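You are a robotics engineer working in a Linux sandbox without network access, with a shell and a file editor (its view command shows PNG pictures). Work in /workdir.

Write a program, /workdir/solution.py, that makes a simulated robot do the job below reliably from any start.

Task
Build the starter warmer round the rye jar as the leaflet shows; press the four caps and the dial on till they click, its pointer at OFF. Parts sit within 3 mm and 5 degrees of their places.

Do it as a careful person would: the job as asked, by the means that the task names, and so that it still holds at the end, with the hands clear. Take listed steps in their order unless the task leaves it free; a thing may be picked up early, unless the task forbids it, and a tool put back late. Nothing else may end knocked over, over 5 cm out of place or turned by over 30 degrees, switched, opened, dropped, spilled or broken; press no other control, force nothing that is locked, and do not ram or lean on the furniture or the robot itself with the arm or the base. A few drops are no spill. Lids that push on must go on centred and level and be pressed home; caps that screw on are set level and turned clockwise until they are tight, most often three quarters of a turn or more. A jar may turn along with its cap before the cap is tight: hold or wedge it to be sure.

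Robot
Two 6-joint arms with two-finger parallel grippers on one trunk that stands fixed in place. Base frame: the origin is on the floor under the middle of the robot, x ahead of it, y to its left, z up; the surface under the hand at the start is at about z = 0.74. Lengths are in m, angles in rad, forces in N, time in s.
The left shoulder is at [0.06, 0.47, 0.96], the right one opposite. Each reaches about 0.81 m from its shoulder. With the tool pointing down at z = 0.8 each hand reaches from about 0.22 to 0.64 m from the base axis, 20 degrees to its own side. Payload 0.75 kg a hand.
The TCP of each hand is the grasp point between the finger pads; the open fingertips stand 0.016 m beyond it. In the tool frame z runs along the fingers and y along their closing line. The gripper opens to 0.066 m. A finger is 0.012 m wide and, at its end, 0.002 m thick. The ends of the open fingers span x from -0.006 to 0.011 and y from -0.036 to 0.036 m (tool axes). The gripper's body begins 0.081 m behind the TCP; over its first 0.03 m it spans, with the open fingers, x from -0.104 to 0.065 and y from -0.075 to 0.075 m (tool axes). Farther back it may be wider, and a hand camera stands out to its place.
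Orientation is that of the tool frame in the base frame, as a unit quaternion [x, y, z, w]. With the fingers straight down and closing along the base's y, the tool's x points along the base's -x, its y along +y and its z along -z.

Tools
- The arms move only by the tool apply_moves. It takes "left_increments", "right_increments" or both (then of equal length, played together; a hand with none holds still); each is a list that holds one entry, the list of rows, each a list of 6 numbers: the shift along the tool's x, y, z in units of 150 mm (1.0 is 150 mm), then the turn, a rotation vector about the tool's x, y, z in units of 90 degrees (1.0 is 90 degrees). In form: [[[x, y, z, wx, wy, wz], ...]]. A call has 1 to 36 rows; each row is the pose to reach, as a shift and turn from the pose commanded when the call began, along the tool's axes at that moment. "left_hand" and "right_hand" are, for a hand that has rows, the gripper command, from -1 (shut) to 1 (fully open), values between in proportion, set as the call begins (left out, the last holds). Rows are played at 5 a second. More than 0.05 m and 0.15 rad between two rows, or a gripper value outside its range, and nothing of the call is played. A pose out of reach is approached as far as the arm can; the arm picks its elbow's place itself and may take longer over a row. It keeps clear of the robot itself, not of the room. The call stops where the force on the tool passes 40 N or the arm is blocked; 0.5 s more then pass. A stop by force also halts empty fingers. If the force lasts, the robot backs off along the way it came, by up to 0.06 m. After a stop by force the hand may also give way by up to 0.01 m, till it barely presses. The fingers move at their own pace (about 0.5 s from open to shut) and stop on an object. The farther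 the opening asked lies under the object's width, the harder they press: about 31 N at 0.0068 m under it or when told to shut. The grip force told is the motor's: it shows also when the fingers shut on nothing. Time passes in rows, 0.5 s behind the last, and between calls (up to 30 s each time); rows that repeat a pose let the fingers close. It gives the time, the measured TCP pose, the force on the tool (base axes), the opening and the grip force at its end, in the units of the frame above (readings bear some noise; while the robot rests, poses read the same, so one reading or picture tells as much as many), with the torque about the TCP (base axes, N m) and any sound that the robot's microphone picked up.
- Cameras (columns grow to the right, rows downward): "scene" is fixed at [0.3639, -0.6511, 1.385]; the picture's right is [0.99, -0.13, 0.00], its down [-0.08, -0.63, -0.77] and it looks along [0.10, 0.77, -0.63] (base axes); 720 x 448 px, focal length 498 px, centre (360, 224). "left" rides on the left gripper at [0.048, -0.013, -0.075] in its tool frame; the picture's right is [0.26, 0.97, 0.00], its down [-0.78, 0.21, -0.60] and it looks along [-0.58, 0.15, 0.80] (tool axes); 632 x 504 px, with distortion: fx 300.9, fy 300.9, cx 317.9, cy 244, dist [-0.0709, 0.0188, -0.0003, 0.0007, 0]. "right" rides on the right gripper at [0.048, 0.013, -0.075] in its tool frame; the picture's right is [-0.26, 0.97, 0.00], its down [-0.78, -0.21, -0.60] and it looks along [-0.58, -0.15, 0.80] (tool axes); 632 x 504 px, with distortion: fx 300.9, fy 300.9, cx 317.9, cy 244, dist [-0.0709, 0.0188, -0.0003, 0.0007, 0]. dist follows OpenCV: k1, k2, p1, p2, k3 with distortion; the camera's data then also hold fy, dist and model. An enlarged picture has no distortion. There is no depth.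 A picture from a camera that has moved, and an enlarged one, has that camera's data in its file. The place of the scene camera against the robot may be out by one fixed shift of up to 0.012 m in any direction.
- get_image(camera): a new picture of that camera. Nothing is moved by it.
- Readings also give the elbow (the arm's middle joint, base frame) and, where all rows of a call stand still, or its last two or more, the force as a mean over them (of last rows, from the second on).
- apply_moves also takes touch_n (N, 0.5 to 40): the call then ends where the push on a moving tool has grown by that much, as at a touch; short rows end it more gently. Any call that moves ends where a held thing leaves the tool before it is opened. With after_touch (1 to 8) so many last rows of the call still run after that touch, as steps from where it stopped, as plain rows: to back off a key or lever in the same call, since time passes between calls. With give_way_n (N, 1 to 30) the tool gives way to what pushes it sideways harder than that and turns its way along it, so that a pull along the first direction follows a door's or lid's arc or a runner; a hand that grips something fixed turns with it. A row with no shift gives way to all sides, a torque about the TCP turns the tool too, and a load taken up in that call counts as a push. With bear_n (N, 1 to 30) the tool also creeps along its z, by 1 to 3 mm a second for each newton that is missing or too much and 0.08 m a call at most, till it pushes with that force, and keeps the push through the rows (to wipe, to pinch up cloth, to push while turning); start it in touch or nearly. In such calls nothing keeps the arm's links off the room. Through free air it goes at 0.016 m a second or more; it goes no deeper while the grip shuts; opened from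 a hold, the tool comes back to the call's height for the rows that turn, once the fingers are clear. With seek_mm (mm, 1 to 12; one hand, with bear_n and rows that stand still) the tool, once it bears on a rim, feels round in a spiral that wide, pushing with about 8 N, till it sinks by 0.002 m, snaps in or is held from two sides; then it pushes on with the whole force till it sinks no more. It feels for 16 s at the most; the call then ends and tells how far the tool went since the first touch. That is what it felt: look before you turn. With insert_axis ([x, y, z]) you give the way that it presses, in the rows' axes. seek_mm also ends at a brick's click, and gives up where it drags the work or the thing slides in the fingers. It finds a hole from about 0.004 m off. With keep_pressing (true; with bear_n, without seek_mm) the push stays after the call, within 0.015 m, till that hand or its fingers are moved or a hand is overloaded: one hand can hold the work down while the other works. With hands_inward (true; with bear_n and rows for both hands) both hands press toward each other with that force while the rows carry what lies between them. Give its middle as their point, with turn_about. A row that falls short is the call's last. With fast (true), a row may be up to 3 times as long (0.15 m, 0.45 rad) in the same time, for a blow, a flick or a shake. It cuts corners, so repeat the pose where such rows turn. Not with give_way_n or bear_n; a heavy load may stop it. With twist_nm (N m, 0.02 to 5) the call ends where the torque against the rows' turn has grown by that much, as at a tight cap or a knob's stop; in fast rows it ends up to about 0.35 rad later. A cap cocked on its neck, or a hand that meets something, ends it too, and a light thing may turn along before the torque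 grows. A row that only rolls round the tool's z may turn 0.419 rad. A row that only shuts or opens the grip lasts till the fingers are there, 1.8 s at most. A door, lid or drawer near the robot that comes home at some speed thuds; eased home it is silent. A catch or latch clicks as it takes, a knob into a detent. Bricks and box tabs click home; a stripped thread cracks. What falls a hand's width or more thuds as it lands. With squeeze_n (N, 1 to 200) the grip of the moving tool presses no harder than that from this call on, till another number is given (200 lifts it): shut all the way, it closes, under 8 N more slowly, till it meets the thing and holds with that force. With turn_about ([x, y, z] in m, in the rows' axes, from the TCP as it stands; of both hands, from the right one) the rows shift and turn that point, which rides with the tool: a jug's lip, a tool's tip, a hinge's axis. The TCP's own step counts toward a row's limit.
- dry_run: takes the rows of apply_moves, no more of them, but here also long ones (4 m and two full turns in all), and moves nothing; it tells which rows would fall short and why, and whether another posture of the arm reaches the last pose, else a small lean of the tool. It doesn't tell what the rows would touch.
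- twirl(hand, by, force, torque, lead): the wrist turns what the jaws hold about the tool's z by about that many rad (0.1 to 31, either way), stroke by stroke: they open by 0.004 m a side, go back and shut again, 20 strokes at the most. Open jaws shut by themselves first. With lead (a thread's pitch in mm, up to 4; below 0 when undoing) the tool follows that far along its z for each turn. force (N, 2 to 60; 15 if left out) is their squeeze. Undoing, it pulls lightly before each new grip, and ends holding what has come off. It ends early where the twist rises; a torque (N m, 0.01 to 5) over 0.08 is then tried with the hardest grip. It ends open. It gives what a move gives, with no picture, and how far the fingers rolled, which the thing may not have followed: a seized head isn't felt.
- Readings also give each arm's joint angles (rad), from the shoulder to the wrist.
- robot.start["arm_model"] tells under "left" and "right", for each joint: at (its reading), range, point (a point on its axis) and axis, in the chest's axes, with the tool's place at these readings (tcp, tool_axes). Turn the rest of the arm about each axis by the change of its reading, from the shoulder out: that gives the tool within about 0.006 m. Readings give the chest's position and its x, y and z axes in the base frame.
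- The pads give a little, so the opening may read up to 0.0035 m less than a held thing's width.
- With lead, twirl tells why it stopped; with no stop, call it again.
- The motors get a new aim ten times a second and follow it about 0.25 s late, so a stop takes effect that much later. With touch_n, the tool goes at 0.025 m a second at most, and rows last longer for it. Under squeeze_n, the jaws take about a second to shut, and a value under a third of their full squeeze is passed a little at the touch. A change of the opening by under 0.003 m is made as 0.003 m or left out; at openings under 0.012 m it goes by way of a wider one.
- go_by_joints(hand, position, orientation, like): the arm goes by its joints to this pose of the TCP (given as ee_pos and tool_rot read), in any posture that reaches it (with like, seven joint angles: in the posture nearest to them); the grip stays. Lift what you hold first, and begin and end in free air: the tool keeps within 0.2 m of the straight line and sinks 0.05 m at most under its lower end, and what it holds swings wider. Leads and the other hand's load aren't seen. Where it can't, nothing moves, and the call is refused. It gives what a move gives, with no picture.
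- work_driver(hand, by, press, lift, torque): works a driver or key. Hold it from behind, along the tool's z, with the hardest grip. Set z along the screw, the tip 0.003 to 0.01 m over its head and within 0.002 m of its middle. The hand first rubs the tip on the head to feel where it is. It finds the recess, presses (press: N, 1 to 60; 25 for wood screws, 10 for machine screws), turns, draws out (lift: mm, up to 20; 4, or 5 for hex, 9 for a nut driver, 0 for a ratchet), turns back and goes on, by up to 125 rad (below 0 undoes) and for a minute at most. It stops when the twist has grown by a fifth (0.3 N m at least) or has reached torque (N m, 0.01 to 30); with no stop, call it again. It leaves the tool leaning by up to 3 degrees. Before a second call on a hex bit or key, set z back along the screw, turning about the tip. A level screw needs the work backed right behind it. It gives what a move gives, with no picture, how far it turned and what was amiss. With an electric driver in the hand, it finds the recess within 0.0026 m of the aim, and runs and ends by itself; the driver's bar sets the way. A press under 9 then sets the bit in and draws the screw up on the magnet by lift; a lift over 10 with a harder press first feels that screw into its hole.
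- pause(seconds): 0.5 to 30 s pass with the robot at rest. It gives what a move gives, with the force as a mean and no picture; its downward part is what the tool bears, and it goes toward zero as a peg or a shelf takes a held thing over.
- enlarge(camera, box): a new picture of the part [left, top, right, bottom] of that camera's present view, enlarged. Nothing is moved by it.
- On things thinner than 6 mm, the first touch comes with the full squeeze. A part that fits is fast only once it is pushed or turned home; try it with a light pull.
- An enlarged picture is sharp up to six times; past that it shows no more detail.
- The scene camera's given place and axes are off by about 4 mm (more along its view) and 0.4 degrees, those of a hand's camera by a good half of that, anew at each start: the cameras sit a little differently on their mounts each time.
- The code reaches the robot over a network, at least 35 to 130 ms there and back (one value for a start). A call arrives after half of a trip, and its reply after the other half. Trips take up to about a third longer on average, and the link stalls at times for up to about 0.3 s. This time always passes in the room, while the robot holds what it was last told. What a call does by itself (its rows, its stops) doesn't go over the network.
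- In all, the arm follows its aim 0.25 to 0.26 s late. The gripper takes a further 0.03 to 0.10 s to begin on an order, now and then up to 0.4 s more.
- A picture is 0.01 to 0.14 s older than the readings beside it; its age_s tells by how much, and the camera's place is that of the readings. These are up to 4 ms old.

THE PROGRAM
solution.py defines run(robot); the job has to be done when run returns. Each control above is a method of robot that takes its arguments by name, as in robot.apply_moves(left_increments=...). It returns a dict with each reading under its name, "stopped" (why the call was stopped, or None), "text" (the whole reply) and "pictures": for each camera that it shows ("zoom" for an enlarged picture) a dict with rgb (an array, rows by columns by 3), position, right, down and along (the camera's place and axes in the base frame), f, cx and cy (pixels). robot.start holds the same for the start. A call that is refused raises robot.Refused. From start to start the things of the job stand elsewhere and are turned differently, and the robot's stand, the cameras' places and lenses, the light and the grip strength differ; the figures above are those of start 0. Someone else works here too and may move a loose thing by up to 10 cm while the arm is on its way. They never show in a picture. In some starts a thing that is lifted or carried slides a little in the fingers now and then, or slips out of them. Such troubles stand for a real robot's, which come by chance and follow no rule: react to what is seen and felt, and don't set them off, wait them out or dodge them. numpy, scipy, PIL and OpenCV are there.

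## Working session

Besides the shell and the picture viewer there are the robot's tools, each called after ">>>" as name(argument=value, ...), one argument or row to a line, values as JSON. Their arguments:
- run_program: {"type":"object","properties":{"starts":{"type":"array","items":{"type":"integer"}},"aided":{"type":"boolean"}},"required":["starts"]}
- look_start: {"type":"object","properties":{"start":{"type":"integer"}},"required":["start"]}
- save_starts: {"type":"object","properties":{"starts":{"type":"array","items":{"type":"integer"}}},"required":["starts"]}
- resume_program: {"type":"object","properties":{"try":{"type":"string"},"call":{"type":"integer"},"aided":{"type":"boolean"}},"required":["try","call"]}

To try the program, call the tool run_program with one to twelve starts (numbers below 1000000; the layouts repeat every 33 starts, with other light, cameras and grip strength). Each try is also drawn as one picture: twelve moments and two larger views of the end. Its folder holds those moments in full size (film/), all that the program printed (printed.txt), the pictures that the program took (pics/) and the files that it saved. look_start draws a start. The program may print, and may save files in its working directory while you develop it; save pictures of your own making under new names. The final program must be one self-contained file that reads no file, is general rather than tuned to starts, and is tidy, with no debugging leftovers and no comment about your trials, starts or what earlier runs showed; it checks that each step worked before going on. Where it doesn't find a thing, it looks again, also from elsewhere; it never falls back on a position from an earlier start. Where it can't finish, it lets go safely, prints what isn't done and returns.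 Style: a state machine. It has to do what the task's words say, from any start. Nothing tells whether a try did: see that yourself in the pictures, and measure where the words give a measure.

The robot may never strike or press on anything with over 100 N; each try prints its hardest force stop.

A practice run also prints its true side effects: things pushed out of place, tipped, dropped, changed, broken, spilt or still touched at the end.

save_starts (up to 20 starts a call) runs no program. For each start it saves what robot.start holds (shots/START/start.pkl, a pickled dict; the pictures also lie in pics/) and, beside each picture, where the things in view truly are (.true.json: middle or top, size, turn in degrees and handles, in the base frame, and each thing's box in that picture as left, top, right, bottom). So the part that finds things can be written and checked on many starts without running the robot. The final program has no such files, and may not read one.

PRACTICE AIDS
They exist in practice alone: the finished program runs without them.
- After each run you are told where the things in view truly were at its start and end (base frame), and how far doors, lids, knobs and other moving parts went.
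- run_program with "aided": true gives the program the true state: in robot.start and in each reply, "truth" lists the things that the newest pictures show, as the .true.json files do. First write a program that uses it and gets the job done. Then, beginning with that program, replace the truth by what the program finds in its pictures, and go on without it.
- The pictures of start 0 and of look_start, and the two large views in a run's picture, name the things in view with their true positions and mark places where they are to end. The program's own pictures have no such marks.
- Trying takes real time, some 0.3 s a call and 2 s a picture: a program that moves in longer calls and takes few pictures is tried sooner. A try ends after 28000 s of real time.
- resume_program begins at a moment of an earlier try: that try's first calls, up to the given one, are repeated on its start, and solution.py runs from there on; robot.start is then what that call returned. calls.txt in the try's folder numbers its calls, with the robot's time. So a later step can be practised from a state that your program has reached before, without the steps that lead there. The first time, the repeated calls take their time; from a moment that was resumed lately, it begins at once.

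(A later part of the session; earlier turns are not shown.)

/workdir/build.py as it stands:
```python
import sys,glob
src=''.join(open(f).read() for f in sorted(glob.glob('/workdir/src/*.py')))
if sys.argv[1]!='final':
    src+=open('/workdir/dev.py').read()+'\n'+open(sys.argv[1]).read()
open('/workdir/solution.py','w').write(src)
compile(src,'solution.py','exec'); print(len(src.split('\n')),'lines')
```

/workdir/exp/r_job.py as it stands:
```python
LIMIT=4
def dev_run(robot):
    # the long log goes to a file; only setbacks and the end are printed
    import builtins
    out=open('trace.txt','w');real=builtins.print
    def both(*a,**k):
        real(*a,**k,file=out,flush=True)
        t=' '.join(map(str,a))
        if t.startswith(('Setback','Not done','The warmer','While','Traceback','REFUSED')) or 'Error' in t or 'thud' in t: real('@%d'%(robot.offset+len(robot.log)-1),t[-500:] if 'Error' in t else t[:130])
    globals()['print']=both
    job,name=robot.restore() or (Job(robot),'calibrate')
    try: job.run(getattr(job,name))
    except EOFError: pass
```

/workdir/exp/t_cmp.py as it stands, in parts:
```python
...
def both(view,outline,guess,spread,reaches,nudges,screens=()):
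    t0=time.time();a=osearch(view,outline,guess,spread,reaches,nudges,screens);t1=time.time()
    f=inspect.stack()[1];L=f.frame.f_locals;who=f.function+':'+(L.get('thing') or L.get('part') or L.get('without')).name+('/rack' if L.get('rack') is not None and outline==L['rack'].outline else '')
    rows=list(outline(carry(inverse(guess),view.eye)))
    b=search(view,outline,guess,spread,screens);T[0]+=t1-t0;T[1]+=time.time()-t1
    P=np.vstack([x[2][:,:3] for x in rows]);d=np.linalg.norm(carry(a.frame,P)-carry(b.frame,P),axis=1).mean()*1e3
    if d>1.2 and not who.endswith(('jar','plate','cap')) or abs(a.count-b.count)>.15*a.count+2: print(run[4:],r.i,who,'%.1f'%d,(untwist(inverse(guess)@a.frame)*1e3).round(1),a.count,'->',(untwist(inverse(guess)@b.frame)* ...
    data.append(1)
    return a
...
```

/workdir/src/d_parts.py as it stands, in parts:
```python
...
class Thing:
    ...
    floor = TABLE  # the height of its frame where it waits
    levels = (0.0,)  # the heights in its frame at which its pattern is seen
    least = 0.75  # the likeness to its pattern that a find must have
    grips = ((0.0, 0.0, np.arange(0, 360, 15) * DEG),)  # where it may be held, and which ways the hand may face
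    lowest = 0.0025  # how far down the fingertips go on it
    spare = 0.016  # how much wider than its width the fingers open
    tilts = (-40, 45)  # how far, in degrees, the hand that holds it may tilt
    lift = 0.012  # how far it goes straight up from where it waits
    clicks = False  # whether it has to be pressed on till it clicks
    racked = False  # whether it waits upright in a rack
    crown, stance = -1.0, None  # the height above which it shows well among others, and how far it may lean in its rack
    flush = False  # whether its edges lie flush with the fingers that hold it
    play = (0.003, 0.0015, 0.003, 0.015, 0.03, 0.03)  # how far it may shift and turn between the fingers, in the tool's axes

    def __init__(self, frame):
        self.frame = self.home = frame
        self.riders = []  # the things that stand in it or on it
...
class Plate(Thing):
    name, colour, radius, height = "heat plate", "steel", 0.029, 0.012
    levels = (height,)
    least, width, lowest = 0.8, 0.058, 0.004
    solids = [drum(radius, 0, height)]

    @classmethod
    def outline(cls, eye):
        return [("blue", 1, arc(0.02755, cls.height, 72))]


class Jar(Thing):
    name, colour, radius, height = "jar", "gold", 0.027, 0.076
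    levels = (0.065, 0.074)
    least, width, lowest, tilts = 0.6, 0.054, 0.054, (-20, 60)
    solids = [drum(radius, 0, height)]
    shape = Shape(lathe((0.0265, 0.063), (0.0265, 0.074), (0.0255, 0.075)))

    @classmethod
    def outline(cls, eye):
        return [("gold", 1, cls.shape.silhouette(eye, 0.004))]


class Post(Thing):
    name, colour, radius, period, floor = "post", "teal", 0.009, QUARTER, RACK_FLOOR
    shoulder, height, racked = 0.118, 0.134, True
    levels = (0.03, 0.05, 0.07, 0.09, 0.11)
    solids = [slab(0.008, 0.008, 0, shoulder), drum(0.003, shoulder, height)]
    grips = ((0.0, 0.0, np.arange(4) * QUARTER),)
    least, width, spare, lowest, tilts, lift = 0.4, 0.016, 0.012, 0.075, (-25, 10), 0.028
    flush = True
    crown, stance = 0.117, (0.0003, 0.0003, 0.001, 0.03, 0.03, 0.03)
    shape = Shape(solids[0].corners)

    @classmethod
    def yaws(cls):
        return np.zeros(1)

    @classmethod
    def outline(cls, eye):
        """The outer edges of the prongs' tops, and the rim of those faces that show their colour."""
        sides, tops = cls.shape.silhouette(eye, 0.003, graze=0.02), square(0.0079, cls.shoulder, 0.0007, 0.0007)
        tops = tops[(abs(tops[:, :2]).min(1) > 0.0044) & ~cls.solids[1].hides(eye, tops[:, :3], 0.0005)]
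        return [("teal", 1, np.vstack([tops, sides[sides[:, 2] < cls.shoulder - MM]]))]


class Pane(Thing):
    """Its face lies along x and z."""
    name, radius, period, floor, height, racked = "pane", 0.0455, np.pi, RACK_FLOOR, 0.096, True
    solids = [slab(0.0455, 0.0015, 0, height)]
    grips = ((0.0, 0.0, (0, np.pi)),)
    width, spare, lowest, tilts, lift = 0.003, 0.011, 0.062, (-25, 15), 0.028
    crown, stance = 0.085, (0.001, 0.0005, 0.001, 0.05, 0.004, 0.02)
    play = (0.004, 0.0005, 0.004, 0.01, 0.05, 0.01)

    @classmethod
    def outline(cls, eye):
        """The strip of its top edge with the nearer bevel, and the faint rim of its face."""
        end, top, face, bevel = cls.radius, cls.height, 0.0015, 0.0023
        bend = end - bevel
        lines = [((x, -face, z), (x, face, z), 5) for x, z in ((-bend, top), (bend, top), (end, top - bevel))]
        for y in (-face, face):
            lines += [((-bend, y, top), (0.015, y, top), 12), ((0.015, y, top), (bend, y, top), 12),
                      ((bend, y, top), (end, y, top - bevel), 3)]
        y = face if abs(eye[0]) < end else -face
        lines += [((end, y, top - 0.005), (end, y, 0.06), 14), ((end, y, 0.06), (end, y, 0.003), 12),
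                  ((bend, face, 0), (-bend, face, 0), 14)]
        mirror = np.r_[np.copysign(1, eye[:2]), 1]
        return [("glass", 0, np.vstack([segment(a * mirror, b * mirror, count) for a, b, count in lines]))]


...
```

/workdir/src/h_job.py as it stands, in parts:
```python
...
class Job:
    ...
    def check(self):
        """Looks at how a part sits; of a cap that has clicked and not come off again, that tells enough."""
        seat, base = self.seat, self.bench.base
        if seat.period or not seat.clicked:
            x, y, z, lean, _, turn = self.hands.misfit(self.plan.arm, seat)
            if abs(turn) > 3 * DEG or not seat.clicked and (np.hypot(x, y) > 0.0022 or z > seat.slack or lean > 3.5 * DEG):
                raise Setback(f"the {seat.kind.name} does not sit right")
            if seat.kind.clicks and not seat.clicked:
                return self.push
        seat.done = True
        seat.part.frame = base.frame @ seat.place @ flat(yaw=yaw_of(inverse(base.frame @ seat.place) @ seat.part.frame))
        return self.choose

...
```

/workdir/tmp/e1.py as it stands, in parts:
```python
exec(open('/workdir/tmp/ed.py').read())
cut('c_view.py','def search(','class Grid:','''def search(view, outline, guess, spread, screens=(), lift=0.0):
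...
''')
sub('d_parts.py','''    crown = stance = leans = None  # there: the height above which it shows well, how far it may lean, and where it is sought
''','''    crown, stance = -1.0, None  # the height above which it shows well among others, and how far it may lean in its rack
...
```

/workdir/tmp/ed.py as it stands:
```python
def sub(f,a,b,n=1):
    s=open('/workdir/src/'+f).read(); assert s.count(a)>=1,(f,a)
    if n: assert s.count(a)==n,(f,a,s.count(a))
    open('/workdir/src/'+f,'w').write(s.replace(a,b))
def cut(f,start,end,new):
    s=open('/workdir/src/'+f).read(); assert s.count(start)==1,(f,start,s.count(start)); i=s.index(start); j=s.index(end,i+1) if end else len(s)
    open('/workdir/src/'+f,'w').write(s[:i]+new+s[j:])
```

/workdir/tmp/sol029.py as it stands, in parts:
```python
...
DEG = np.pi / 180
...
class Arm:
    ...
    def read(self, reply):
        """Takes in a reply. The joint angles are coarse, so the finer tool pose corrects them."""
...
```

```bash
cd /workdir && cat src/e_bench.py
```

```text
# ---------------------------------------------------------------- the bench

WORKSPACE = (0.2, 0.84, -0.54, 0.56)
TABLE_TOP = block(0, 1.2, -1, 1, 0.6, TABLE)
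TRUNK = block(-0.3, 0.186, -0.4, 0.4, 0.6, 0.95)
NEIGHBOURS = [block(0.2, 1, 0.54, 1, TABLE, 0.86), block(0.7, 1, -1, -0.36, TABLE, 1.0)]
UNSURVEYED = [block(0.2, 0.75, -0.6, 0.6, TABLE, 0.885),
              Solid([(x, y, z) for x, z in ((0.62, TABLE), (0.78, 1.04), (1.0, TABLE)) for y in (-1, 1)])]
SURVEY_SPOTS = {"left": ((0.33, 0.05), (0.55, 0.05), (0.66, 0.15), (0.6, 0.33), (0.35, 0.33)),
                "right": ((0.33, -0.02), (0.55, -0.02), (0.62, -0.25), (0.38, -0.25))}
# Height, distance toward the shoulder, and in degrees how far round the base and how far turned the camera is.
BASE_POSTURES = ((0.32, 0.1, 0, 0), (0.25, 0.14, 70, -50), (0.25, 0.05, 0, -115), (0.24, 0.24, 0, -20),
                 (0.3, 0.18, -60, -30), (0.25, 0.14, -70, 60), (0.25, 0.05, 0, 115), (0.3, 0.18, 60, 40))


def clearance(bulk, solids, enough=0.03):
    """The least room between some balls and some solids, told up to what is enough."""
    least, lows, highs = enough, bulk[:, :3] - bulk[:, 3:] - enough, bulk[:, :3] + bulk[:, 3:] + enough
    lowest, highest = lows.min(0), highs.max(0)
    for solid in solids:
        low, high = solid.corners.min(0), solid.corners.max(0)
        if (highest > low).all() and (lowest < high).all():
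            near = bulk[((highs > low) & (lows < high)).all(1)]
            least = (solid.gap(near[:, :3]) - near[:, 3]).min(initial=least)
    return least


class Clutter:
    """All that is neither bare table nor a known thing, taken to stand some centimetres high."""
    top = TABLE + 0.05

    def __init__(self, views, solids):
        self.grid = grid = Grid(*WORKSPACE, 0.004)
        bare, steepest = np.zeros((2, len(grid.ys), len(grid.xs)))
        for view in views:
            wood, shown = grid.seen(view, view.mask("wood"), TABLE)
            hidden = grid.seen(view, view.shade(solids, 6), TABLE)[0] > 0
            steep = shown * np.where(hidden, 0.01, unit(view.eye - grid.points(TABLE))[..., 2])
            bare, steepest = np.where(steep > steepest, np.maximum(wood, hidden), bare), np.maximum(steep, steepest)
        patches = cv2.connectedComponents(cv2.morphologyEx((bare > 0.5).astype("u1"), cv2.MORPH_OPEN, np.ones((3, 3), "u1")))[1]
        taken = (patches != np.bincount(patches[patches > 0]).argmax()).astype("u1")
        taken = cv2.morphologyEx(taken, cv2.MORPH_OPEN, np.ones((4, 4), "u1"))
        taken[[0, -1]] = taken[:, [0, -1]] = 1
        self.distance = (cv2.distanceTransform(1 - taken, cv2.DIST_L2, 5) - cv2.distanceTransform(taken, cv2.DIST_L2, 5)) * grid.cell
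        self.corners = np.array([(WORKSPACE[0], WORKSPACE[2], TABLE), (WORKSPACE[1], WORKSPACE[3], self.top)])

    def gap(self, points):
        column, row = np.clip(self.grid.cells(points), 0, np.array(self.distance.shape[::-1]) - 1).T
        return np.maximum(self.distance[row, column], points[:, 2] - self.top)


class Bench:
    """What is known of the things on the table, and the means to look at them and to move among them."""

    def __init__(self, robot):
        self.robot = robot
        self.left, self.right = self.arms = Arm(robot, "left"), Arm(robot, "right")
        self.lenses = {arm: robot.start["pictures"][arm.name] for arm in self.arms}
        self.base, self.clutter = None, None
        self.things, self.parked = [], set()
        self.stands, self.sightings = [], []  # the poses that the base has had, and how the hands saw it there

    def all(self, kind):
        return [thing for thing in self.things if isinstance(thing, kind)]

    def carrier(self, thing):
        """What a thing stands in or on, or None where that is the table."""
        return next((other for other in self.things if thing in other.riders), None)

    def loose(self):
        """The parts that stand on the table."""
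        return [part for part in self.all((Dial, Plate, Jar, Frame, Cap, Lid)) if not self.carrier(part)]

    def lifted(self, thing):
        if self.carrier(thing):
            self.carrier(thing).riders.remove(thing)

    def bodies(self, *without):
        return [solid for thing in self.things if thing not in without for solid in thing.bodies()]

    def obstacles(self, *without):
        return [TABLE_TOP, TRUNK] + NEIGHBOURS + ([self.clutter] if self.clutter else UNSURVEYED) + self.bodies(*without)

    # ---- moving

    def route(self, arm, goal, hand, solids):
        """The lowest way up, across and down to a set of joint readings that keeps clear, or None."""
        def room(path):
            return clearance(np.vstack([arm.bulk(joints, hand) for joints in path]), solids)

        def rise(joints, height):
            tool = arm.tool_at(joints)
            count = int(np.ceil(max(height - tool[2, 3], 0) / 0.03))
            return [joints] + [arm.drawn_in(raised(tool, (height - tool[2, 3]) * (k + 1) / count)) for k in range(count)]

        ends = min(room([arm.joints]), room([goal]))
        best = None
        for height in np.arange(min(arm.tool[2, 3], arm.tool_at(goal)[2, 3]), 1.14, 0.025):
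            up, down = rise(arm.joints, height), rise(goal, height)[::-1]
            if any(joints is None for joints in up + down):
                break
            across = list(np.linspace(up[-1], down[0], int(abs(down[0] - up[-1]).max() / 0.04) + 2))
            free = min(room(across) - 0.01, room(up + down))
            if best is None or free > best[0] + 0.001:
                best = free, up[1:] + up[-1:] * (len(up) > 1) + across[-1:] * (1 + (len(down) > 1)) + down[1:]
            if free > min(0.015, ends - 0.001) and room(across) > 0.02:
                break
        return best[1] if best and best[0] > min(0, ends - 0.011) else None

    def travel(self, arm, goal, opening=None):
        """Takes an arm, with what it holds, to a set of joint readings; the other arm gets out of the way first."""
        other = self.left if arm is self.right else self.right
        if other not in self.parked and self.base:
            self.park(other)
        self.go(arm, goal, opening)

    def go(self, arm, goal, opening=None):
        hand = hand_balls(round(max(arm.opening, opening or 0), 3))
        if arm.load:
            hand = np.vstack([hand, balls(carry(inverse(arm.hold), arm.load.skin()), 0)])
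        path = None if goal is None else self.route(arm, goal, hand, self.obstacles(arm.load))
        if path is None:
            raise Setback(f"there is no clear way for the {arm.name} arm")
        self.parked.discard(arm)
        arm.pursue(path, rest=2, opening=opening)

    def park(self, arm):
        self.go(arm, arm.solve(pointing_down((0.33, 0.45 * arm.side, 1.06), 0)))
        self.parked.add(arm)

    # ---- looking

    def picture(self, arm, around=None, margin=0.02):
        """A new picture from a hand at rest; enlarged, where points are given, to what lies round them."""
        if around is None:
            return View(self.robot.get_image(camera=arm.name)["pictures"][arm.name], arm)
        whole = View(self.lenses[arm], arm)
        pixels = whole.pixels(around)
        pad = margin * whole.focal / np.linalg.norm(around.mean(0) - whole.eye)
        low, high = np.clip(pixels.min(0) - pad, 0, whole.size), np.clip(pixels.max(0) + pad, 0, whole.size)
        size = whole.size * np.clip(((high - low) / whole.size).max(), 1 / 5, 1)
        corner = np.clip((low + high - size) / 2, 0, whole.size - size)
        box = [int(round(value)) for value in (*corner, *corner + size)]
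        return View(self.robot.enlarge(camera=arm.name, box=box)["pictures"]["zoom"], arm)

    def face(self, arm, target, height, away=0.0, round_by=0.0, turn=0.0, opening=WIDEST):
        """Shows a point to a hand's camera, from a height over it and some way toward the shoulder."""
        bearing = arm.bearing(target)
        for extra in np.arange(0, 0.3, 0.02):
            eye = target + height * UP - rot([0, 0, bearing + round_by]) @ [away, 0, 0] - rot([0, 0, bearing]) @ [extra, 0, 0]
            joints = arm.solve(arm.looking(eye, target, bearing + turn))
            if joints is not None and clearance(arm.bulk(joints, hand_balls(WIDEST)), self.obstacles()) > 0.015:
                self.travel(arm, joints, opening)
                return True
        return False

    def screens(self, thing):
        """The solids that can hide a part of a thing."""
        foot = thing.frame[2, 3]
        return [solid for other in self.things if other is not thing and not isinstance(other, Pane)
                for solid in other.bodies() if solid.corners[:, 2].max() > foot + 0.005]

    # ---- calibration

    def glimpse_base(self, view, middle, half):
        """The base as one picture shows it, allowing for a camera whose pose is known only roughly."""
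        grid = Grid(middle[0] - half, middle[0] + half, middle[1] - half, middle[1] + half, 0.004)
        image, shown = Base.mosaic([view], grid)
        yaws = Base.yaws()
        scores = np.array([likeness(image, shown, *Base.pattern(*grid.stencil(0.165, yaw))) for yaw in yaws])
        fits = []
        for sector in np.split(np.arange(len(yaws)), 6):
            for score, row, column in grid.peaks(scores[sector].max(0), 2, 0.05):
                if score > 0.6 * scores.max():
                    yaw = yaws[sector[scores[sector, row, column].argmax()]]
                    fits.append(fit([view], Base.outline, flat(grid.xs[column], grid.ys[row], BASE_TOP, yaw),
                                    [0.03] * 3 + [0.1] * 3, np.array([10, 7, 4, 2.5, 1.5, 1]) * MM))
        best = max(fits, key=lambda found: found.count * found.support, default=None)
        return best if best and best.support > 0.65 and best.count > 90 else None

    def search_base(self):
        for arm, x, y in ((self.left, 0.46, 0.08), (self.left, 0.56, 0.1), (self.left, 0.38, 0.02),
                          (self.right, 0.5, -0.1), (self.left, 0.48, 0.25), (self.right, 0.4, -0.2)):
            other = self.left if arm is self.right else self.right
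            if other not in self.parked:
                self.park(other)
            if self.face(arm, np.array([x, y, BASE_TOP]), 0.36, 0.1, opening=0):
                found = self.glimpse_base(self.picture(arm), (x, y), 0.3)
                if found:
                    self.base = self.base or Base(found.frame)
                    self.base.move(level(found.frame, BASE_TOP))
                    return
        raise Setback("the base is not in sight")

    def sight_base(self, arm, count):
        """Measures the base from so many postures of an arm, and corrects the arm's errors by them."""
        middle, seen = carry(self.base.frame, [0, -0.0285, 0]), 0
        for height, away, round_by, turn in BASE_POSTURES:
            if seen == count or not self.face(arm, middle, height, away, round_by * DEG, turn * DEG, opening=0):
                continue
            view = self.picture(arm, self.base.bodies()[0].corners, 0.015 if seen > 2 else 0.04)
            found = self.glimpse_base(view, middle, 0.2)
            if found:
                seen += 1
                spread = np.linalg.inv(found.information) + np.diag([0.2 * MM] * 3 + [0.0007] * 3) ** 2
                self.sightings.append((arm, view.joints, inverse(view.frame) @ found.frame, len(self.stands) - 1,
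                                       np.linalg.cholesky(np.linalg.inv(spread)).T))
                self.adjust()
        if seen < count * 0.6:
            raise Lost(self.base, f"is not seen well enough by the {arm.name} camera")

    def calibrate(self, count):
        """Measures the base where it now stands with both hands."""
        self.stands.append(self.base.frame)
        for arm in self.arms:
            self.sight_base(arm, count)

    def adjust(self):
        """Finds the encoder offsets, camera mounts and base poses that explain all sightings of the base."""
        stands, split = self.stands, 2 * len(ERRORS)
        spreads = np.r_[ERRORS, ERRORS, np.ones(3 * len(stands))]

        def misses(values):
            for arm, errors in zip(self.arms, (values * spreads)[:split].reshape(2, -1)):
                arm.correct(errors)
            self.stands = [stand @ flat(x, y, 0, yaw) for stand, (x, y, yaw) in zip(stands, values[split:].reshape(-1, 3))]
            return np.concatenate([values] + [weight @ untwist(inverse(arm.tool_at(joints) @ arm.mount @ seen) @ self.stands[k])
                                              for arm, joints, seen, k, weight in self.sightings])

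        values = np.r_[self.left.errors, self.right.errors, np.zeros(3 * len(stands))] / spreads
        misses(least_squares(misses, values, x_scale="jac", loss="soft_l1", f_scale=2, max_nfev=12).x)
        self.base.move(self.stands[-1])

    # ---- finding things

    def overview(self, arm, spots):
        """Pictures from high above some places on the table."""
        return [self.picture(arm) for x, y in spots
                if self.face(arm, np.array([x, y, TABLE]), 0.38, 0.08, 0, -arm.bearing((x, y)))]

    def learn_wood(self, arm, views):
        grid = Grid(0.3, 0.64, -0.3, 0.33, 0.005)
        seen = [grid.seen(view, view.rgb.astype("f4"), TABLE) for view in views]
        arm.wood = np.median(np.vstack([image[shown] for image, shown in seen]), 0)

    def find(self, kind, views, count, others):
        """Up to so many things of a kind, apart from some other solids; both their pattern and their outline have to fit."""
        finds = []
        for score, frame in candidates(kind, views, WORKSPACE, count + 2, others):
            frame = kind.turned(frame, views)
            found = fit(views, kind.outline, frame, [0.004, 0.004, 1e-5, 1e-5, 1e-5, 0.05], COARSE[1:4], self.screens(kind(frame)))
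            if found.support > 0.22:
                finds.append((score + found.support, kind(found.frame)))
        return [thing for _, thing in sorted(finds, key=lambda find: -find[0])[:count]]

    def take_stock(self, views):
        """Finds all things in the pictures; returns the names of those that are missing."""
        self.things, missing = [self.base], []
        for view in views:
            view.place()
        for kind, count in ((Leaflet, 1), (Lid, 1), (Frame, 1), (Jar, 1), (PaneRack, 1), (PostRack, 1), (Plate, 1),
                            (Dial, 1), (Cap, 4)):
            found = self.find(kind, views, count, self.bodies())
            self.things += found
            missing += [kind.name] * (count - len(found))
        for rack_kind, kind in ((PostRack, Post), (PaneRack, Pane)):
            for rack in self.all(rack_kind):
                rack.riders = [kind(rack.frame @ flat(0, y, RACK_FLOOR - TABLE)) for y in rack.slots]
                self.things += rack.riders
        if not missing:
            self.clutter = Clutter(views, self.bodies())
        return missing

    def relocate(self, thing):
        """Looks for a thing from above: round its last place, and then all over the table."""
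        if isinstance(thing, Base):
            return self.search_base()
        if isinstance(thing, (Post, Pane)):
            raise Lost(thing, "has fallen")
        x, y = thing.frame[:2, 3]
        nearer = min(self.arms, key=lambda arm: np.linalg.norm(arm.shoulder[:2] - (x, y)))
        rounds = ((nearer, ((x, y), (x - 0.08, y + 0.06), (x + 0.05, y - 0.06))),
                  *((arm, SURVEY_SPOTS[arm.name]) for arm in self.arms))
        views = []
        for arm, spots in rounds:
            views += self.overview(arm, spots)
            found = views and self.find(type(thing), views, 1, self.bodies(thing, *thing.riders))
            if found:
                turn = wrap(yaw_of(found[0].frame) - yaw_of(thing.frame), thing.period or 2 * np.pi)
                return thing.move(flat(*found[0].frame[:3, 3], yaw_of(thing.frame) + turn))
        raise Lost(thing, "is nowhere to be seen")
```

```bash
cd /workdir && grep -n "class Seat" -A48 src/f_plan.py; sed -i 's/b=search(view,outline,guess,spread,screens);/b=search(view,outline,guess,spread,screens,lift={"sight_load":-.008,"misfit":.008}.get(f.function,0));/' exp/t_cmp.py; python3 build.py exp/r_job.py; (python3 exp/t_cmp.py tmp/sol029.py 029_start11 > tmp/cmp11.txt 2>&1 &  python3 exp/t_cmp.py tmp/sol029.py 029_start7 > tmp/cmp7.txt 2>&1; wait); cat tmp/cmp11.txt tmp/cmp7.txt | cut -c1-200
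```

```text
16:class Seat:
17-    """A part's place on the base."""
18-    kind: type
19-    place: np.ndarray
20-    rise: float  # how far the part goes in
21-    period: float  # the turn after which the part fits again; 0 if it fits at any turn
22-    part: Thing = None  # what has been put there
23-    clicked: bool = False
24-    done: bool = False  # whether that sits as it should
25-
26-    @property
27-    def slack(self):
28-        """How high a part may stand and yet count as in, or as ready to be pressed."""
29-        return self.rise - 0.004 if self.kind.clicks else 0.003
30-
31-    def targets(self, base):
32-        turns = np.arange(0, 2 * np.pi - 1e-6, self.period or 15 * DEG)
33-        return [(0.0, base @ self.place @ flat(yaw=yaw)) for yaw in turns]
34-
35-
36-def leaflet_steps():
37-    """The seats of the leaflet's steps 2 to 9. Within a step the order is free."""
38-    return [[Seat(Dial, flat(0.035, -0.093, 0.001, QUARTER), 0.011, 2 * np.pi)],
39-            [Seat(Plate, flat(z=MM), 0.003, 0)],
40-            [Seat(Jar, flat(z=MM + Plate.height), 0.0, 0)],
41-            [Seat(Post, flat(x, y, -SOCKET_DEPTH), SOCKET_DEPTH, QUARTER) for x, y in CORNERS],
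42-            [Seat(Pane, flat(yaw=k * QUARTER) @ flat(0, 0.05, MM), SHOULDERS - MM, np.pi) for k in range(4)],
43-            [Seat(Frame, flat(z=SHOULDERS), Post.height - Post.shoulder, QUARTER)],
44-            [Seat(Cap, flat(x, y, SHOULDERS + Frame.height), 0.008, 0) for x, y in CORNERS],
45-            [Seat(Lid, flat(z=SHOULDERS + Frame.height - 0.0058), 0.006, QUARTER)]]
46-
47-
48-@dataclass
49-class Plan:
50-    """One arm's way to take a part and put it somewhere."""
51-    cost: float
52-    arm: Arm
53-    part: Thing
54-    hold: np.ndarray  # the tool's pose in the part's frame
55-    target: np.ndarray  # the part's pose at the end
56-
57-
58-@dataclass
59-class Drag:
60-    """One arm's way to slide the base, or a rack, over the table by a handle."""
61-    arm: Arm
62-    thing: Thing
63-    handle: Thing
64-    hold: np.ndarray  # the tool's pose in the handle's frame
2249 lines
Traceback (most recent call last):
  File "/workdir/exp/t_cmp.py", line 20, in <module>
    try: job.run(job.calibrate)
         ~~~~~~~^^^^^^^^^^^^^^^
  File "old", line 1938, in run
  File "old", line 2042, in insert
  File "old", line 1843, in insert
  File "old", line 1754, in sight_assembly
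  File "/workdir/exp/t_cmp.py", line 14, in both
    P=np.vstack([x[2][:,:3] for x in rows]);d=np.linalg.norm(carry(a.frame,P)-carry(b.frame,P),axis=1).mean()*1e3
ValueError: need at least one array to concatenate
start7 192 sight:base 2.0 [ 5.7  2.   0.5  0.2 -0.1  5.9] 17 -> [ 5.8  0.   0.2  0.  -0.   5.6] 17 / 46
Traceback (most recent call last):
  File "/workdir/exp/t_cmp.py", line 20, in <module>
    try: job.run(job.calibrate)
         ~~~~~~~^^^^^^^^^^^^^^^
  File "old", line 1938, in run
  File "old", line 2042, in insert
  File "old", line 1843, in insert
  File "old", line 1754, in sight_assembly
  File "/workdir/exp/t_cmp.py", line 14, in both
    P=np.vstack([x[2][:,:3] for x in rows]);d=np.linalg.norm(carry(a.frame,P)-carry(b.frame,P),axis=1).mean()*1e3
ValueError: need at least one array to concatenate
```

```bash
cd /workdir && sed -i 's/P=np.vstack(\[x\[2\]\[:,:3\] for x in rows\])/P=np.vstack([x[2][:,:3] for x in rows]+[np.zeros((1,3))])/' exp/t_cmp.py; (python3 exp/t_cmp.py tmp/sol029.py 029_start11 > tmp/cmp11.txt 2>&1 &  python3 exp/t_cmp.py tmp/sol029.py 029_start7 > tmp/cmp7.txt 2>&1; wait); cat tmp/cmp11.txt tmp/cmp7.txt | cut -c1-170
```

```text
start11 436 sight_assembly:post 2.6 [ 1.5 -0.7 -2.  -0.6  0.7 -0.3] 88 -> [ 0.  -0.1  0.1  0.4  0.3 -0.5] 97 / 112
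start11 457 sight:post/rack 4.9 [ 0.4 -0.6 -2.8  1.5 -0.1  5.4] 60 -> [  0.1   0.1   2.    1.5  -0.8 -10.4] 72 / 82
start11 499 sight:post/rack 4.4 [ 0.8  0.1 -2.7  1.2 -0.4 10.3] 68 -> [-0.2  0.6  1.6  1.7 -0.7 -3.7] 77 / 90
start11 539 sight:pane/rack 4.5 [-0.2  2.1 -2.1  2.9 -0.1  9.3] 62 -> [ 4.4  2.1 -2.1  2.6 -0.8 11.3] 92 / 121
start11 670 sight:pane 1.7 [  0.2  -0.    0.2 -62.    0.2  -2.2] 29 -> [  1.7   0.    0.3 -61.1   2.4  -0.6] 30 / 51
029_start11 1010 1011 202 [45. 41.]
start7 192 sight:base 2.0 [ 5.7  2.   0.5  0.2 -0.1  5.9] 17 -> [ 5.8  0.   0.2  0.  -0.   5.6] 17 / 46
start7 582 sight_assembly:post 0.8 [-0.1 -0.4  0.2  1.4 -0.9 -2.1] 62 -> [-0.1  0.2  0.6 -1.1  0.7 -0. ] 74 / 114
start7 606 sight:post/rack 4.7 [ 1.4  0.6 -3.5  0.9 -0.1 19.1] 64 -> [ 0.3  1.1  0.9  1.  -0.7  4.7] 72 / 83
start7 689 sight:pane 1.9 [-0.2 -0.  -0.3  1.4  0.   0.2] 31 -> [-1.8 -0.  -0.6  2.5 -2.1  3. ] 39 / 45
start7 1013 sight_assembly:cap 9.5 [-1.5 -1.4 -0.1  0.2 -0.2 -0.1] 8 -> [ -2.4 -10.8  -0.2   1.2  -0.3  -2.7] 16 / 20
029_start7 1185 1186 222 [44. 44.]
```

```bash
cd /workdir && cat > tmp/e2.py <<'EOF'
exec(open('/workdir/tmp/ed.py').read())
sub('d_parts.py','''    clicks = False  # whether''','''    leeway = 0.0035  # how far from its seat it may show and yet count as in it
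    clicks = False  # whether''')
sub('d_parts.py','''    least, width, lowest = 0.8, 0.058, 0.004
''','''    least, width, lowest, leeway = 0.8, 0.058, 0.004, 0.0022
''')
sub('d_parts.py','''    least, width, lowest, tilts = 0.6, 0.054, 0.054, (-20, 60)
''','''    least, width, lowest, tilts, leeway = 0.6, 0.054, 0.054, (-20, 60), 0.0022
''')
sub('d_parts.py','''    flush = True
''','''    flush, leeway = True, 0.0045
''')
sub('d_parts.py','''    play = (0.004, 0.0005, 0.004, 0.01, 0.05, 0.01)
''','''    play, leeway = (0.004, 0.0005, 0.004, 0.01, 0.05, 0.01), 0.0045
''')
sub('h_job.py','''            if abs(turn) > 3 * DEG or not seat.clicked and (np.hypot(x, y) > 0.0022 or z > seat.slack or lean > 3.5 * DEG):
''','''            astray = np.hypot(x, y) > seat.kind.leeway or z > max(seat.slack, seat.kind.leeway) or lean > 3.5 * DEG
            if abs(turn) > 3 * DEG or astray and not seat.clicked:
''')
EOF
python3 tmp/e2.py; cat exp/r_job.py; cat dev.py; cat build.py; cat resume.txt 2>/dev/null; python3 build.py exp/r_job.py; python3 -c "import solution"
```

```text
LIMIT=4
def dev_run(robot):
    # the long log goes to a file; only setbacks and the end are printed
    import builtins
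    out=open('trace.txt','w');real=builtins.print
    def both(*a,**k):
        real(*a,**k,file=out,flush=True)
        t=' '.join(map(str,a))
        if t.startswith(('Setback','Not done','The warmer','While','Traceback','REFUSED')) or 'Error' in t or 'thud' in t: real('@%d'%(robot.offset+len(robot.log)-1),t[-500:] if 'Error' in t else t[:130])
    globals()['print']=both
    job,name=robot.restore() or (Job(robot),'calibrate')
    try: job.run(getattr(job,name))
    except EOFError: pass


# ================================================================ development harness
import sys, pickle as _pk, time as _tm, os as _os, traceback as _tb
class _Lost(Lost):
    def __init__(s,*a): Exception.__init__(s,*a)
class Logged:
    def __init__(s, robot):
        s._r = robot; s.start = robot.start; s.Refused = robot.Refused; s.log = []; s.truth = robot.start.get('truth'); s.offset = 0; s.scene = robot.start.get('pictures', {}).get('scene')
        s.log.append(('start', {}, s._slim(robot.start), 0))
    def _slim(s, r):
        d = {a: b for a, b in r.items() if a != 'pictures'}
        d['pictures'] = {c: {a: b for a, b in p.items() if a != 'rgb'} for c, p in r.get('pictures', {}).items()}
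        return d
    def __getattr__(s, name):
        if name.startswith('_'): raise AttributeError(name)
        def call(**k):
            t = _tm.time()
            try: r = getattr(s._r, name)(**k)
            except s.Refused as e:
                s.log.append((name, k, {'refused': str(e)}, 0)); print('REFUSED', e); raise
            s.log.append((name, k, s._slim(r), _tm.time() - t))
            if r.get('truth'): s.truth = r['truth']
            extra = [l for l in r['text'].split('\n') if not l.startswith(('time_s', 'left_', 'right_', 'chest', 'left joints', 'right joints', 'taken', 'stops so far')) and 'of its own' not in l]
            if extra: print('   [%d %.1fs]' % (s.offset + len(s.log) - 1, r.get('time_s', 0)), ' | '.join(extra)[:400])
            return r
        return call
    def note(s, *a):
        if a[0] == 'glide':
            s.trail = getattr(s, '_trail', []); s._trail = s.trail + ['%.1f,%.1f,%.0f/%.0f' % (*a[1], a[2][2])]; return
        if getattr(s, '_trail', None): print('   glide', ' '.join(s._trail)); s._trail = []
        print('  ', *[np.round(x, 1) if isinstance(x, (np.ndarray, np.floating)) else x for x in a])
    def spy(s, p, half=0.09):
        c = s.scene
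        v = View(c); u = v.pixels(np.array(p)); h = half * v.focal / np.linalg.norm(np.array(p) - v.eye)
        s.enlarge(camera='scene', box=[int(x) for x in np.clip([u[0] - h * 1.6, u[1] - h, u[0] + h * 1.6, u[1] + h], 0, [720, 448, 720, 448])])
    def mark(s, state, label):
        n = s.offset + len(s.log) - 1
        class P(_pk.Pickler):
            def persistent_id(_, o):
                if o is s: return ('robot',)
                if isinstance(o, type) and globals().get(o.__name__) is o and o.__module__ == __name__: return ('class', o.__name__)
        P(open('ck_%d.pkl' % n, 'wb')).dump((state, n, s.scene))
        print('@%d %.0fs %s' % (n, max(l[2].get('time_s', 0) for l in s.log[-4:]), label))
    def state(s, job, state):
        n = state.__name__
        if n in ('arrange', 'choose', 'recover'): s.mark((job, n), n)
        if n == 'drag':
            p = job.plan; print(n, p.thing.name, p.arm.name, 'tilt %.0f' % (np.arcsin(-p.hold[2, 0]) / DEG), p.thing.frame[:2, 3].round(3), '->', p.path[-1][:2, 3].round(3), '%.0f' % (wrap(yaw_of(p.path[-1]) - yaw_of(p.thing.frame)) / DEG))
        if n in ('pick', 'reseat', 'push'):
            p = job.plan; print(n, p.part.name, p.arm.name, 'tilt %.0f cost %.1f' % (np.arcsin(-p.hold[2, 0]) / DEG, p.cost), p.part.frame[:2, 3].round(3), '->', p.target[:2, 3].round(3), '%.0f' % (wrap(yaw_of(p.target) - yaw_of(p.part.frame)) / DEG))
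        if n == 'recover': s.troubles = getattr(s, '_troubles', []); s._troubles = s.troubles + ['@%d %s' % (s.offset + len(s.log) - 1, job.trouble)]
        if n == 'recover' and len(s._troubles) > LIMIT: raise EOFError
    def restore(s):
        if s.start['time_s'] < 1: return None
        class U(_pk.Unpickler):
            def persistent_load(_, p): return s if p[0] == 'robot' else _Lost if p[1]=='Lost' else globals()[p[1]]
        state, s.offset, s.scene = U(open(open('/workdir/resume.txt').read().strip(), 'rb')).load()
        return state
    def save(s):
        _pk.dump(s.log, open('log.pkl', 'wb'))
def run(robot):
    robot = Logged(robot)
    np.set_printoptions(precision=4, suppress=True, linewidth=200)
    try: dev_run(robot)
    except Exception: print('\n'.join(l for l in _tb.format_exc().split('\n') if '~~' not in l and '^^' not in l)[-900:])
    finally:
        robot.save(); sys.stdout.write('#' * 0)

import sys,glob
src=''.join(open(f).read() for f in sorted(glob.glob('/workdir/src/*.py')))
if sys.argv[1]!='final':
    src+=open('/workdir/dev.py').read()+'\n'+open(sys.argv[1]).read()
open('/workdir/solution.py','w').write(src)
compile(src,'solution.py','exec'); print(len(src.split('\n')),'lines')
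/workdir/runs/026_start5/ck_252.pkl
2251 lines
```

>>> run_program(
  starts=[12,13,14,15,16,17],
)

```text
start 12: the program ran to its end; ended at 1284 s after 1040 calls; force stops 0; side effects: none; picture: runs/030_start12/film.png
truly, at the start (base frame, m): warmer base middle [0.473, 0.025, 0.762], turned -90.0 degrees; heat plate middle [0.306, 0.016, 0.746], turned 97.0 degrees; rye starter jar middle [0.643, 0.033, 0.778], turned 157.0 degrees; corner post middle [0.467, 0.292, 0.813], turned -89.0 degrees; warmer pane middle [0.506, 0.177, 0.794], turned -84.0 degrees; corner post middle [0.517, 0.293, 0.813], turned -89.0 degrees; warmer pane middle [0.55, 0.182, 0.794], turned -84.0 degrees; corner post middle [0.567, 0.293, 0.813], turned -89.0 degrees; warmer pane middle [0.595, 0.187, 0.794], turned -84.0 degrees; corner post middle [0.617, 0.293, 0.813], turned -89.0 degrees; warmer pane middle [0.64, 0.191, 0.794], turned -84.0 degrees; top frame middle [0.492, -0.189, 0.744], turned -18.0 degrees; warmer lid middle [0.597, -0.341, 0.755], turned 127.0 degrees; post cap middle [0.32, -0.047, 0.746], turned 147.0 degrees; post cap middle [0.307, -0.105, 0.746], turned 120.0 degrees; post cap middle [0.386, -0.108, 0.746], turned -153.0 degrees
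truly, at the end (base frame, m): warmer base middle [0.343, 0.036, 0.762], turned -3.0 degrees; heat plate middle [0.344, 0.064, 0.779], turned 33.0 degrees; rye starter jar middle [0.345, 0.064, 0.823], turned 171.0 degrees; corner post middle [0.396, 0.113, 0.818], turned 177.0 degrees; warmer pane middle [0.342, 0.015, 0.821], turned 178.0 degrees; corner post middle [0.292, 0.017, 0.818], turned 177.0 degrees; warmer pane middle [0.394, 0.063, 0.821], turned -93.0 degrees; corner post middle [0.392, 0.013, 0.818], turned 177.0 degrees; warmer pane middle [0.294, 0.067, 0.821], turned 88.0 degrees; warmer pane middle [0.346, 0.115, 0.821], turned 178.0 degrees; top frame middle [0.344, 0.065, 0.873], turned 87.0 degrees; warmer lid middle [0.345, 0.065, 0.886], turned 177.0 degrees; post cap middle [0.396, 0.113, 0.884], turned 54.0 degrees; post cap middle [0.392, 0.013, 0.884], turned 68.0 degrees; post cap middle [0.297, 0.117, 0.884], turned 159.0 degrees; post cap middle [0.292, 0.017, 0.884], turned 162.0 degrees
@1040 The warmer is built.

start 13: the program ran to its end; ended at 1160 s after 984 calls; force stops 0; side effects: none; picture: runs/030_start13/film.png
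truly, at the start (base frame, m): warmer base middle [0.604, 0.133, 0.762], turned 173.0 degrees; heat plate middle [0.313, 0.252, 0.746], turned -42.0 degrees; rye starter jar middle [0.418, -0.203, 0.778], turned 12.0 degrees; corner post middle [0.512, 0.429, 0.813], turned -83.0 degrees; warmer pane middle [0.483, 0.329, 0.794], turned -96.0 degrees; corner post middle [0.561, 0.435, 0.813], turned -83.0 degrees; warmer pane middle [0.528, 0.324, 0.794], turned -96.0 degrees; corner post middle [0.611, 0.441, 0.813], turned -83.0 degrees; warmer pane middle [0.573, 0.319, 0.794], turned -96.0 degrees; corner post middle [0.661, 0.447, 0.813], turned -83.0 degrees; warmer pane middle [0.618, 0.314, 0.794], turned -96.0 degrees; top frame middle [0.407, 0.046, 0.744], turned -85.0 degrees; warmer lid middle [0.563, -0.211, 0.755], turned 129.0 degrees; post cap middle [0.277, 0.161, 0.746], turned 176.0 degrees; post cap middle [0.29, 0.054, 0.746], turned 6.0 degrees; post cap middle [0.32, -0.062, 0.746], turned -164.0 degrees
truly, at the end (base frame, m): warmer base middle [0.338, 0.088, 0.762], turned 178.0 degrees; rye starter jar middle [0.338, 0.059, 0.823], turned 25.0 degrees; corner post middle [0.286, 0.011, 0.818], turned 178.0 degrees; warmer pane middle [0.336, 0.009, 0.821], turned 178.0 degrees; corner post middle [0.385, 0.007, 0.818], turned 178.0 degrees; warmer pane middle [0.287, 0.061, 0.821], turned -92.0 degrees; warmer pane middle [0.388, 0.057, 0.821], turned -92.0 degrees; corner post middle [0.289, 0.111, 0.818], turned 178.0 degrees; top frame middle [0.337, 0.06, 0.873], turned 178.0 degrees; warmer lid middle [0.337, 0.06, 0.886], turned 178.0 degrees; post cap middle [0.385, 0.007, 0.884], turned 113.0 degrees; post cap middle [0.289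, 0.111, 0.884], turned -62.0 degrees; post cap middle [0.389, 0.107, 0.884], turned 133.0 degrees; post cap middle [0.286, 0.011, 0.884], turned -39.0 degrees; green mailer left front ear middle [0.32, -0.446, 0.741], turned to -0.0 degrees (shut 90.0, open 0.0); green mailer left outer wall middle [0.402, -0.437, 0.741], turned to -0.0 degrees (shut 90.0, open 0.0)
truly, parts that move: green mailer left front ear turns from 90 (shut) to 0 (open) degrees: -0 at the start, -0 to -0 on the way, -0 at the end; green mailer left outer wall turns from 90 (shut) to 0 (open) degrees: -0 at the start, -0 to -0 on the way, -0 at the end
@16 Setback: the base is not in sight.
@984 The warmer is built.

start 14: the program ran to its end; ended at 938 s after 748 calls; force stops 0; side effects: none; picture: runs/030_start14/film.png
truly, at the start (base frame, m): warmer base middle [0.446, 0.015, 0.762], turned -97.0 degrees; heat plate middle [0.346, 0.231, 0.746], turned -102.0 degrees; rye starter jar middle [0.604, 0.003, 0.778], turned 85.0 degrees; corner post middle [0.367, 0.319, 0.813], turned -90.0 degrees; warmer pane middle [0.435, 0.186, 0.794], turned -88.0 degrees; corner post middle [0.417, 0.319, 0.813], turned -90.0 degrees; warmer pane middle [0.48, 0.188, 0.794], turned -88.0 degrees; corner post middle [0.467, 0.319, 0.813], turned -90.0 degrees; warmer pane middle [0.525, 0.19, 0.794], turned -88.0 degrees; corner post middle [0.517, 0.32, 0.813], turned -90.0 degrees; warmer pane middle [0.57, 0.192, 0.794], turned -88.0 degrees; top frame middle [0.385, -0.205, 0.744], turned -85.0 degrees; warmer lid middle [0.576, -0.163, 0.755], turned -168.0 degrees; post cap middle [0.246, -0.103, 0.746], turned 172.0 degrees; post cap middle [0.306, -0.055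, 0.746], turned 26.0 degrees; post cap middle [0.378, -0.3, 0.746], turned -68.0 degrees
truly, at the end (base frame, m): warmer base middle [0.307, 0.065, 0.762], turned -168.0 degrees; heat plate middle [0.313, 0.037, 0.779], turned -45.0 degrees; rye starter jar middle [0.313, 0.037, 0.823], turned 0.0 degrees; corner post middle [0.254, 0.075, 0.818], turned -78.0 degrees; warmer pane middle [0.324, -0.012, 0.821], turned -167.0 degrees; corner post middle [0.352, 0.097, 0.818], turned -168.0 degrees; warmer pane middle [0.362, 0.047, 0.821], turned -78.0 degrees; corner post middle [0.275, -0.023, 0.818], turned -78.0 degrees; warmer pane middle [0.303, 0.086, 0.821], turned 12.0 degrees; corner post middle [0.373, -0.001, 0.818], turned -168.0 degrees; warmer pane middle [0.57, 0.192, 0.794], turned -88.0 degrees; top frame middle [0.385, -0.205, 0.744], turned -85.0 degrees; warmer lid middle [0.576, -0.163, 0.755], turned -168.0 degrees; post cap middle [0.378, -0.3, 0.746], turned -68.0 degrees; post cap middle [0.29, -0.29, 0.746], turned 59.0 degrees; heat dial middle [0.259, 0.12, 0.781], turned -168.0 degrees
@154 Setback: the base is not where it was.
@359 Setback: the jar does not sit right.
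@726 Setback: the pane cannot be brought to its place.
@732 Setback: the pane cannot be brought to its place.
@748 Setback: the pane cannot be brought to its place.

start 15: the program ran to its end; ended at 1152 s after 967 calls; force stops 0; side effects: none; picture: runs/030_start15/film.png
truly, at the start (base frame, m): warmer base middle [0.456, 0.122, 0.762], turned -86.0 degrees; heat plate middle [0.329, 0.353, 0.746], turned 89.0 degrees; rye starter jar middle [0.387, -0.237, 0.778], turned -172.0 degrees; corner post middle [0.41, 0.392, 0.813], turned -86.0 degrees; warmer pane middle [0.465, 0.289, 0.794], turned -91.0 degrees; corner post middle [0.46, 0.396, 0.813], turned -86.0 degrees; warmer pane middle [0.51, 0.288, 0.794], turned -91.0 degrees; corner post middle [0.51, 0.4, 0.813], turned -86.0 degrees; warmer pane middle [0.555, 0.287, 0.794], turned -91.0 degrees; corner post middle [0.56, 0.404, 0.813], turned -86.0 degrees; warmer pane middle [0.6, 0.286, 0.794], turned -91.0 degrees; top frame middle [0.491, -0.07, 0.744], turned -124.0 degrees; warmer lid middle [0.662, -0.193, 0.755], turned 21.0 degrees; post cap middle [0.361, -0.024, 0.746], turned 74.0 degrees; post cap middle [0.323, -0.02, 0.746], turned -20.0 degrees; post cap middle [0.317, -0.063, 0.746], turned -39.0 degrees
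truly, at the end (base frame, m): warmer base middle [0.341, 0.027, 0.762], turned 3.0 degrees; heat plate middle [0.34, 0.055, 0.779], turned -179.0 degrees; rye starter jar middle [0.338, 0.055, 0.823], turned -109.0 degrees; corner post middle [0.287, 0.103, 0.818], turned -177.0 degrees; warmer pane middle [0.342, 0.006, 0.821], turned -177.0 degrees; corner post middle [0.387, 0.108, 0.818], turned -177.0 degrees; warmer pane middle [0.389, 0.058, 0.821], turned -87.0 degrees; corner post middle [0.292, 0.003, 0.818], turned -177.0 degrees; warmer pane middle [0.289, 0.053, 0.821], turned -87.0 degrees; corner post middle [0.392, 0.008, 0.818], turned -177.0 degrees; warmer pane middle [0.336, 0.106, 0.821], turned -177.0 degrees; top frame middle [0.339, 0.056, 0.874], turned -87.0 degrees; warmer lid middle [0.339, 0.056, 0.887], turned 93.0 degrees; post cap middle [0.387, 0.108, 0.884], turned 152.0 degrees; post cap middle [0.287, 0.103, 0.884], turned -91.0 degrees; post cap middle [0.292, 0.003, 0.884], turned -20.0 degrees
@293 Setback: the heat plate is not where it was.
@967 The warmer is built.

start 16: the program ran to its end; ended at 1222 s after 1049 calls; force stops 0; side effects: none; picture: runs/030_start16/film.png
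truly, at the start (base frame, m): warmer base middle [0.475, 0.086, 0.762], turned -88.0 degrees; heat plate middle [0.32, 0.023, 0.746], turned -115.0 degrees; rye starter jar middle [0.623, 0.044, 0.778], turned 174.0 degrees; corner post middle [0.475, 0.348, 0.813], turned -92.0 degrees; warmer pane middle [0.468, 0.232, 0.794], turned -88.0 degrees; corner post middle [0.525, 0.346, 0.813], turned -92.0 degrees; warmer pane middle [0.513, 0.234, 0.794], turned -88.0 degrees; corner post middle [0.575, 0.344, 0.813], turned -92.0 degrees; warmer pane middle [0.558, 0.236, 0.794], turned -88.0 degrees; corner post middle [0.625, 0.342, 0.813], turned -92.0 degrees; warmer pane middle [0.603, 0.238, 0.794], turned -88.0 degrees; top frame middle [0.501, -0.076, 0.744], turned -88.0 degrees; warmer lid middle [0.632, -0.284, 0.755], turned -62.0 degrees; post cap middle [0.309, 0.099, 0.746], turned -158.0 degrees; post cap middle [0.397, -0.045, 0.746], turned 166.0 degrees; post cap middle [0.4, -0.1, 0.746], turned -109.0 degrees
truly, at the end (base frame, m): warmer base middle [0.343, 0.093, 0.762], turned 169.0 degrees; heat plate middle [0.338, 0.065, 0.779], turned -110.0 degrees; rye starter jar middle [0.337, 0.067, 0.823], turned 104.0 degrees; corner post middle [0.396, 0.105, 0.818], turned -101.0 degrees; warmer pane middle [0.328, 0.016, 0.821], turned -11.0 degrees; corner post middle [0.279, 0.025, 0.818], turned -101.0 degrees; warmer pane middle [0.387, 0.056, 0.821], turned -101.0 degrees; corner post middle [0.378, 0.007, 0.818], turned 169.0 degrees; warmer pane middle [0.289, 0.075, 0.821], turned -101.0 degrees; corner post middle [0.298, 0.124, 0.818], turned 169.0 degrees; top frame middle [0.338, 0.066, 0.873], turned -11.0 degrees; warmer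 lid middle [0.338, 0.065, 0.886], turned -11.0 degrees; post cap middle [0.396, 0.105, 0.884], turned -169.0 degrees; post cap middle [0.298, 0.124, 0.884], turned 125.0 degrees; post cap middle [0.378, 0.007, 0.884], turned -104.0 degrees; post cap middle [0.279, 0.025, 0.884], turned -101.0 degrees
@196 Setback: the base is not between the fingers.
@599 Setback: the pane does not sit right.
@1049 The warmer is built.

start 17: the program ran to its end; ended at 1302 s after 1043 calls; force stops 0; side effects: none; picture: runs/030_start17/film.png
truly, at the start (base frame, m): warmer base middle [0.469, 0.017, 0.762], turned -90.0 degrees; heat plate middle [0.308, 0.178, 0.746], turned 156.0 degrees; rye starter jar middle [0.585, -0.121, 0.778], turned 154.0 degrees; corner post middle [0.439, 0.281, 0.813], turned -95.0 degrees; warmer pane middle [0.394, 0.164, 0.794], turned -92.0 degrees; corner post middle [0.488, 0.276, 0.813], turned -95.0 degrees; warmer pane middle [0.439, 0.163, 0.794], turned -92.0 degrees; corner post middle [0.538, 0.272, 0.813], turned -95.0 degrees; warmer pane middle [0.484, 0.161, 0.794], turned -92.0 degrees; corner post middle [0.588, 0.267, 0.813], turned -95.0 degrees; warmer pane middle [0.529, 0.16, 0.794], turned -92.0 degrees; top frame middle [0.432, -0.151, 0.744], turned -94.0 degrees; warmer lid middle [0.682, -0.239, 0.755], turned 147.0 degrees; post cap middle [0.302, -0.07, 0.746], turned 100.0 degrees; post cap middle [0.331, -0.164, 0.746], turned 148.0 degrees; post cap middle [0.359, -0.269, 0.746], turned -125.0 degrees
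truly, at the end (base frame, m): warmer base middle [0.347, -0.004, 0.762], turned -5.0 degrees; heat plate middle [0.349, 0.024, 0.779], turned 107.0 degrees; rye starter jar middle [0.349, 0.023, 0.823], turned 180.0 degrees; corner post middle [0.403, 0.07, 0.818], turned 175.0 degrees; warmer pane middle [0.345, -0.026, 0.821], turned 175.0 degrees; corner post middle [0.395, -0.03, 0.818], turned -4.0 degrees; warmer pane middle [0.399, 0.021, 0.821], turned 85.0 degrees; corner post middle [0.295, -0.022, 0.818], turned 175.0 degrees; warmer pane middle [0.299, 0.029, 0.821], turned -94.0 degrees; corner post middle [0.303, 0.078, 0.818], turned 176.0 degrees; warmer pane middle [0.353, 0.074, 0.821], turned -5.0 degrees; top frame middle [0.349, 0.024, 0.874], turned 176.0 degrees; warmer lid middle [0.348, 0.025, 0.887], turned 176.0 degrees; post cap middle [0.303, 0.078, 0.884], turned 21.0 degrees; post cap middle [0.295, -0.022, 0.884], turned 174.0 degrees; post cap middle [0.403, 0.07, 0.884], turned 170.0 degrees
@1043 The warmer is built.
```

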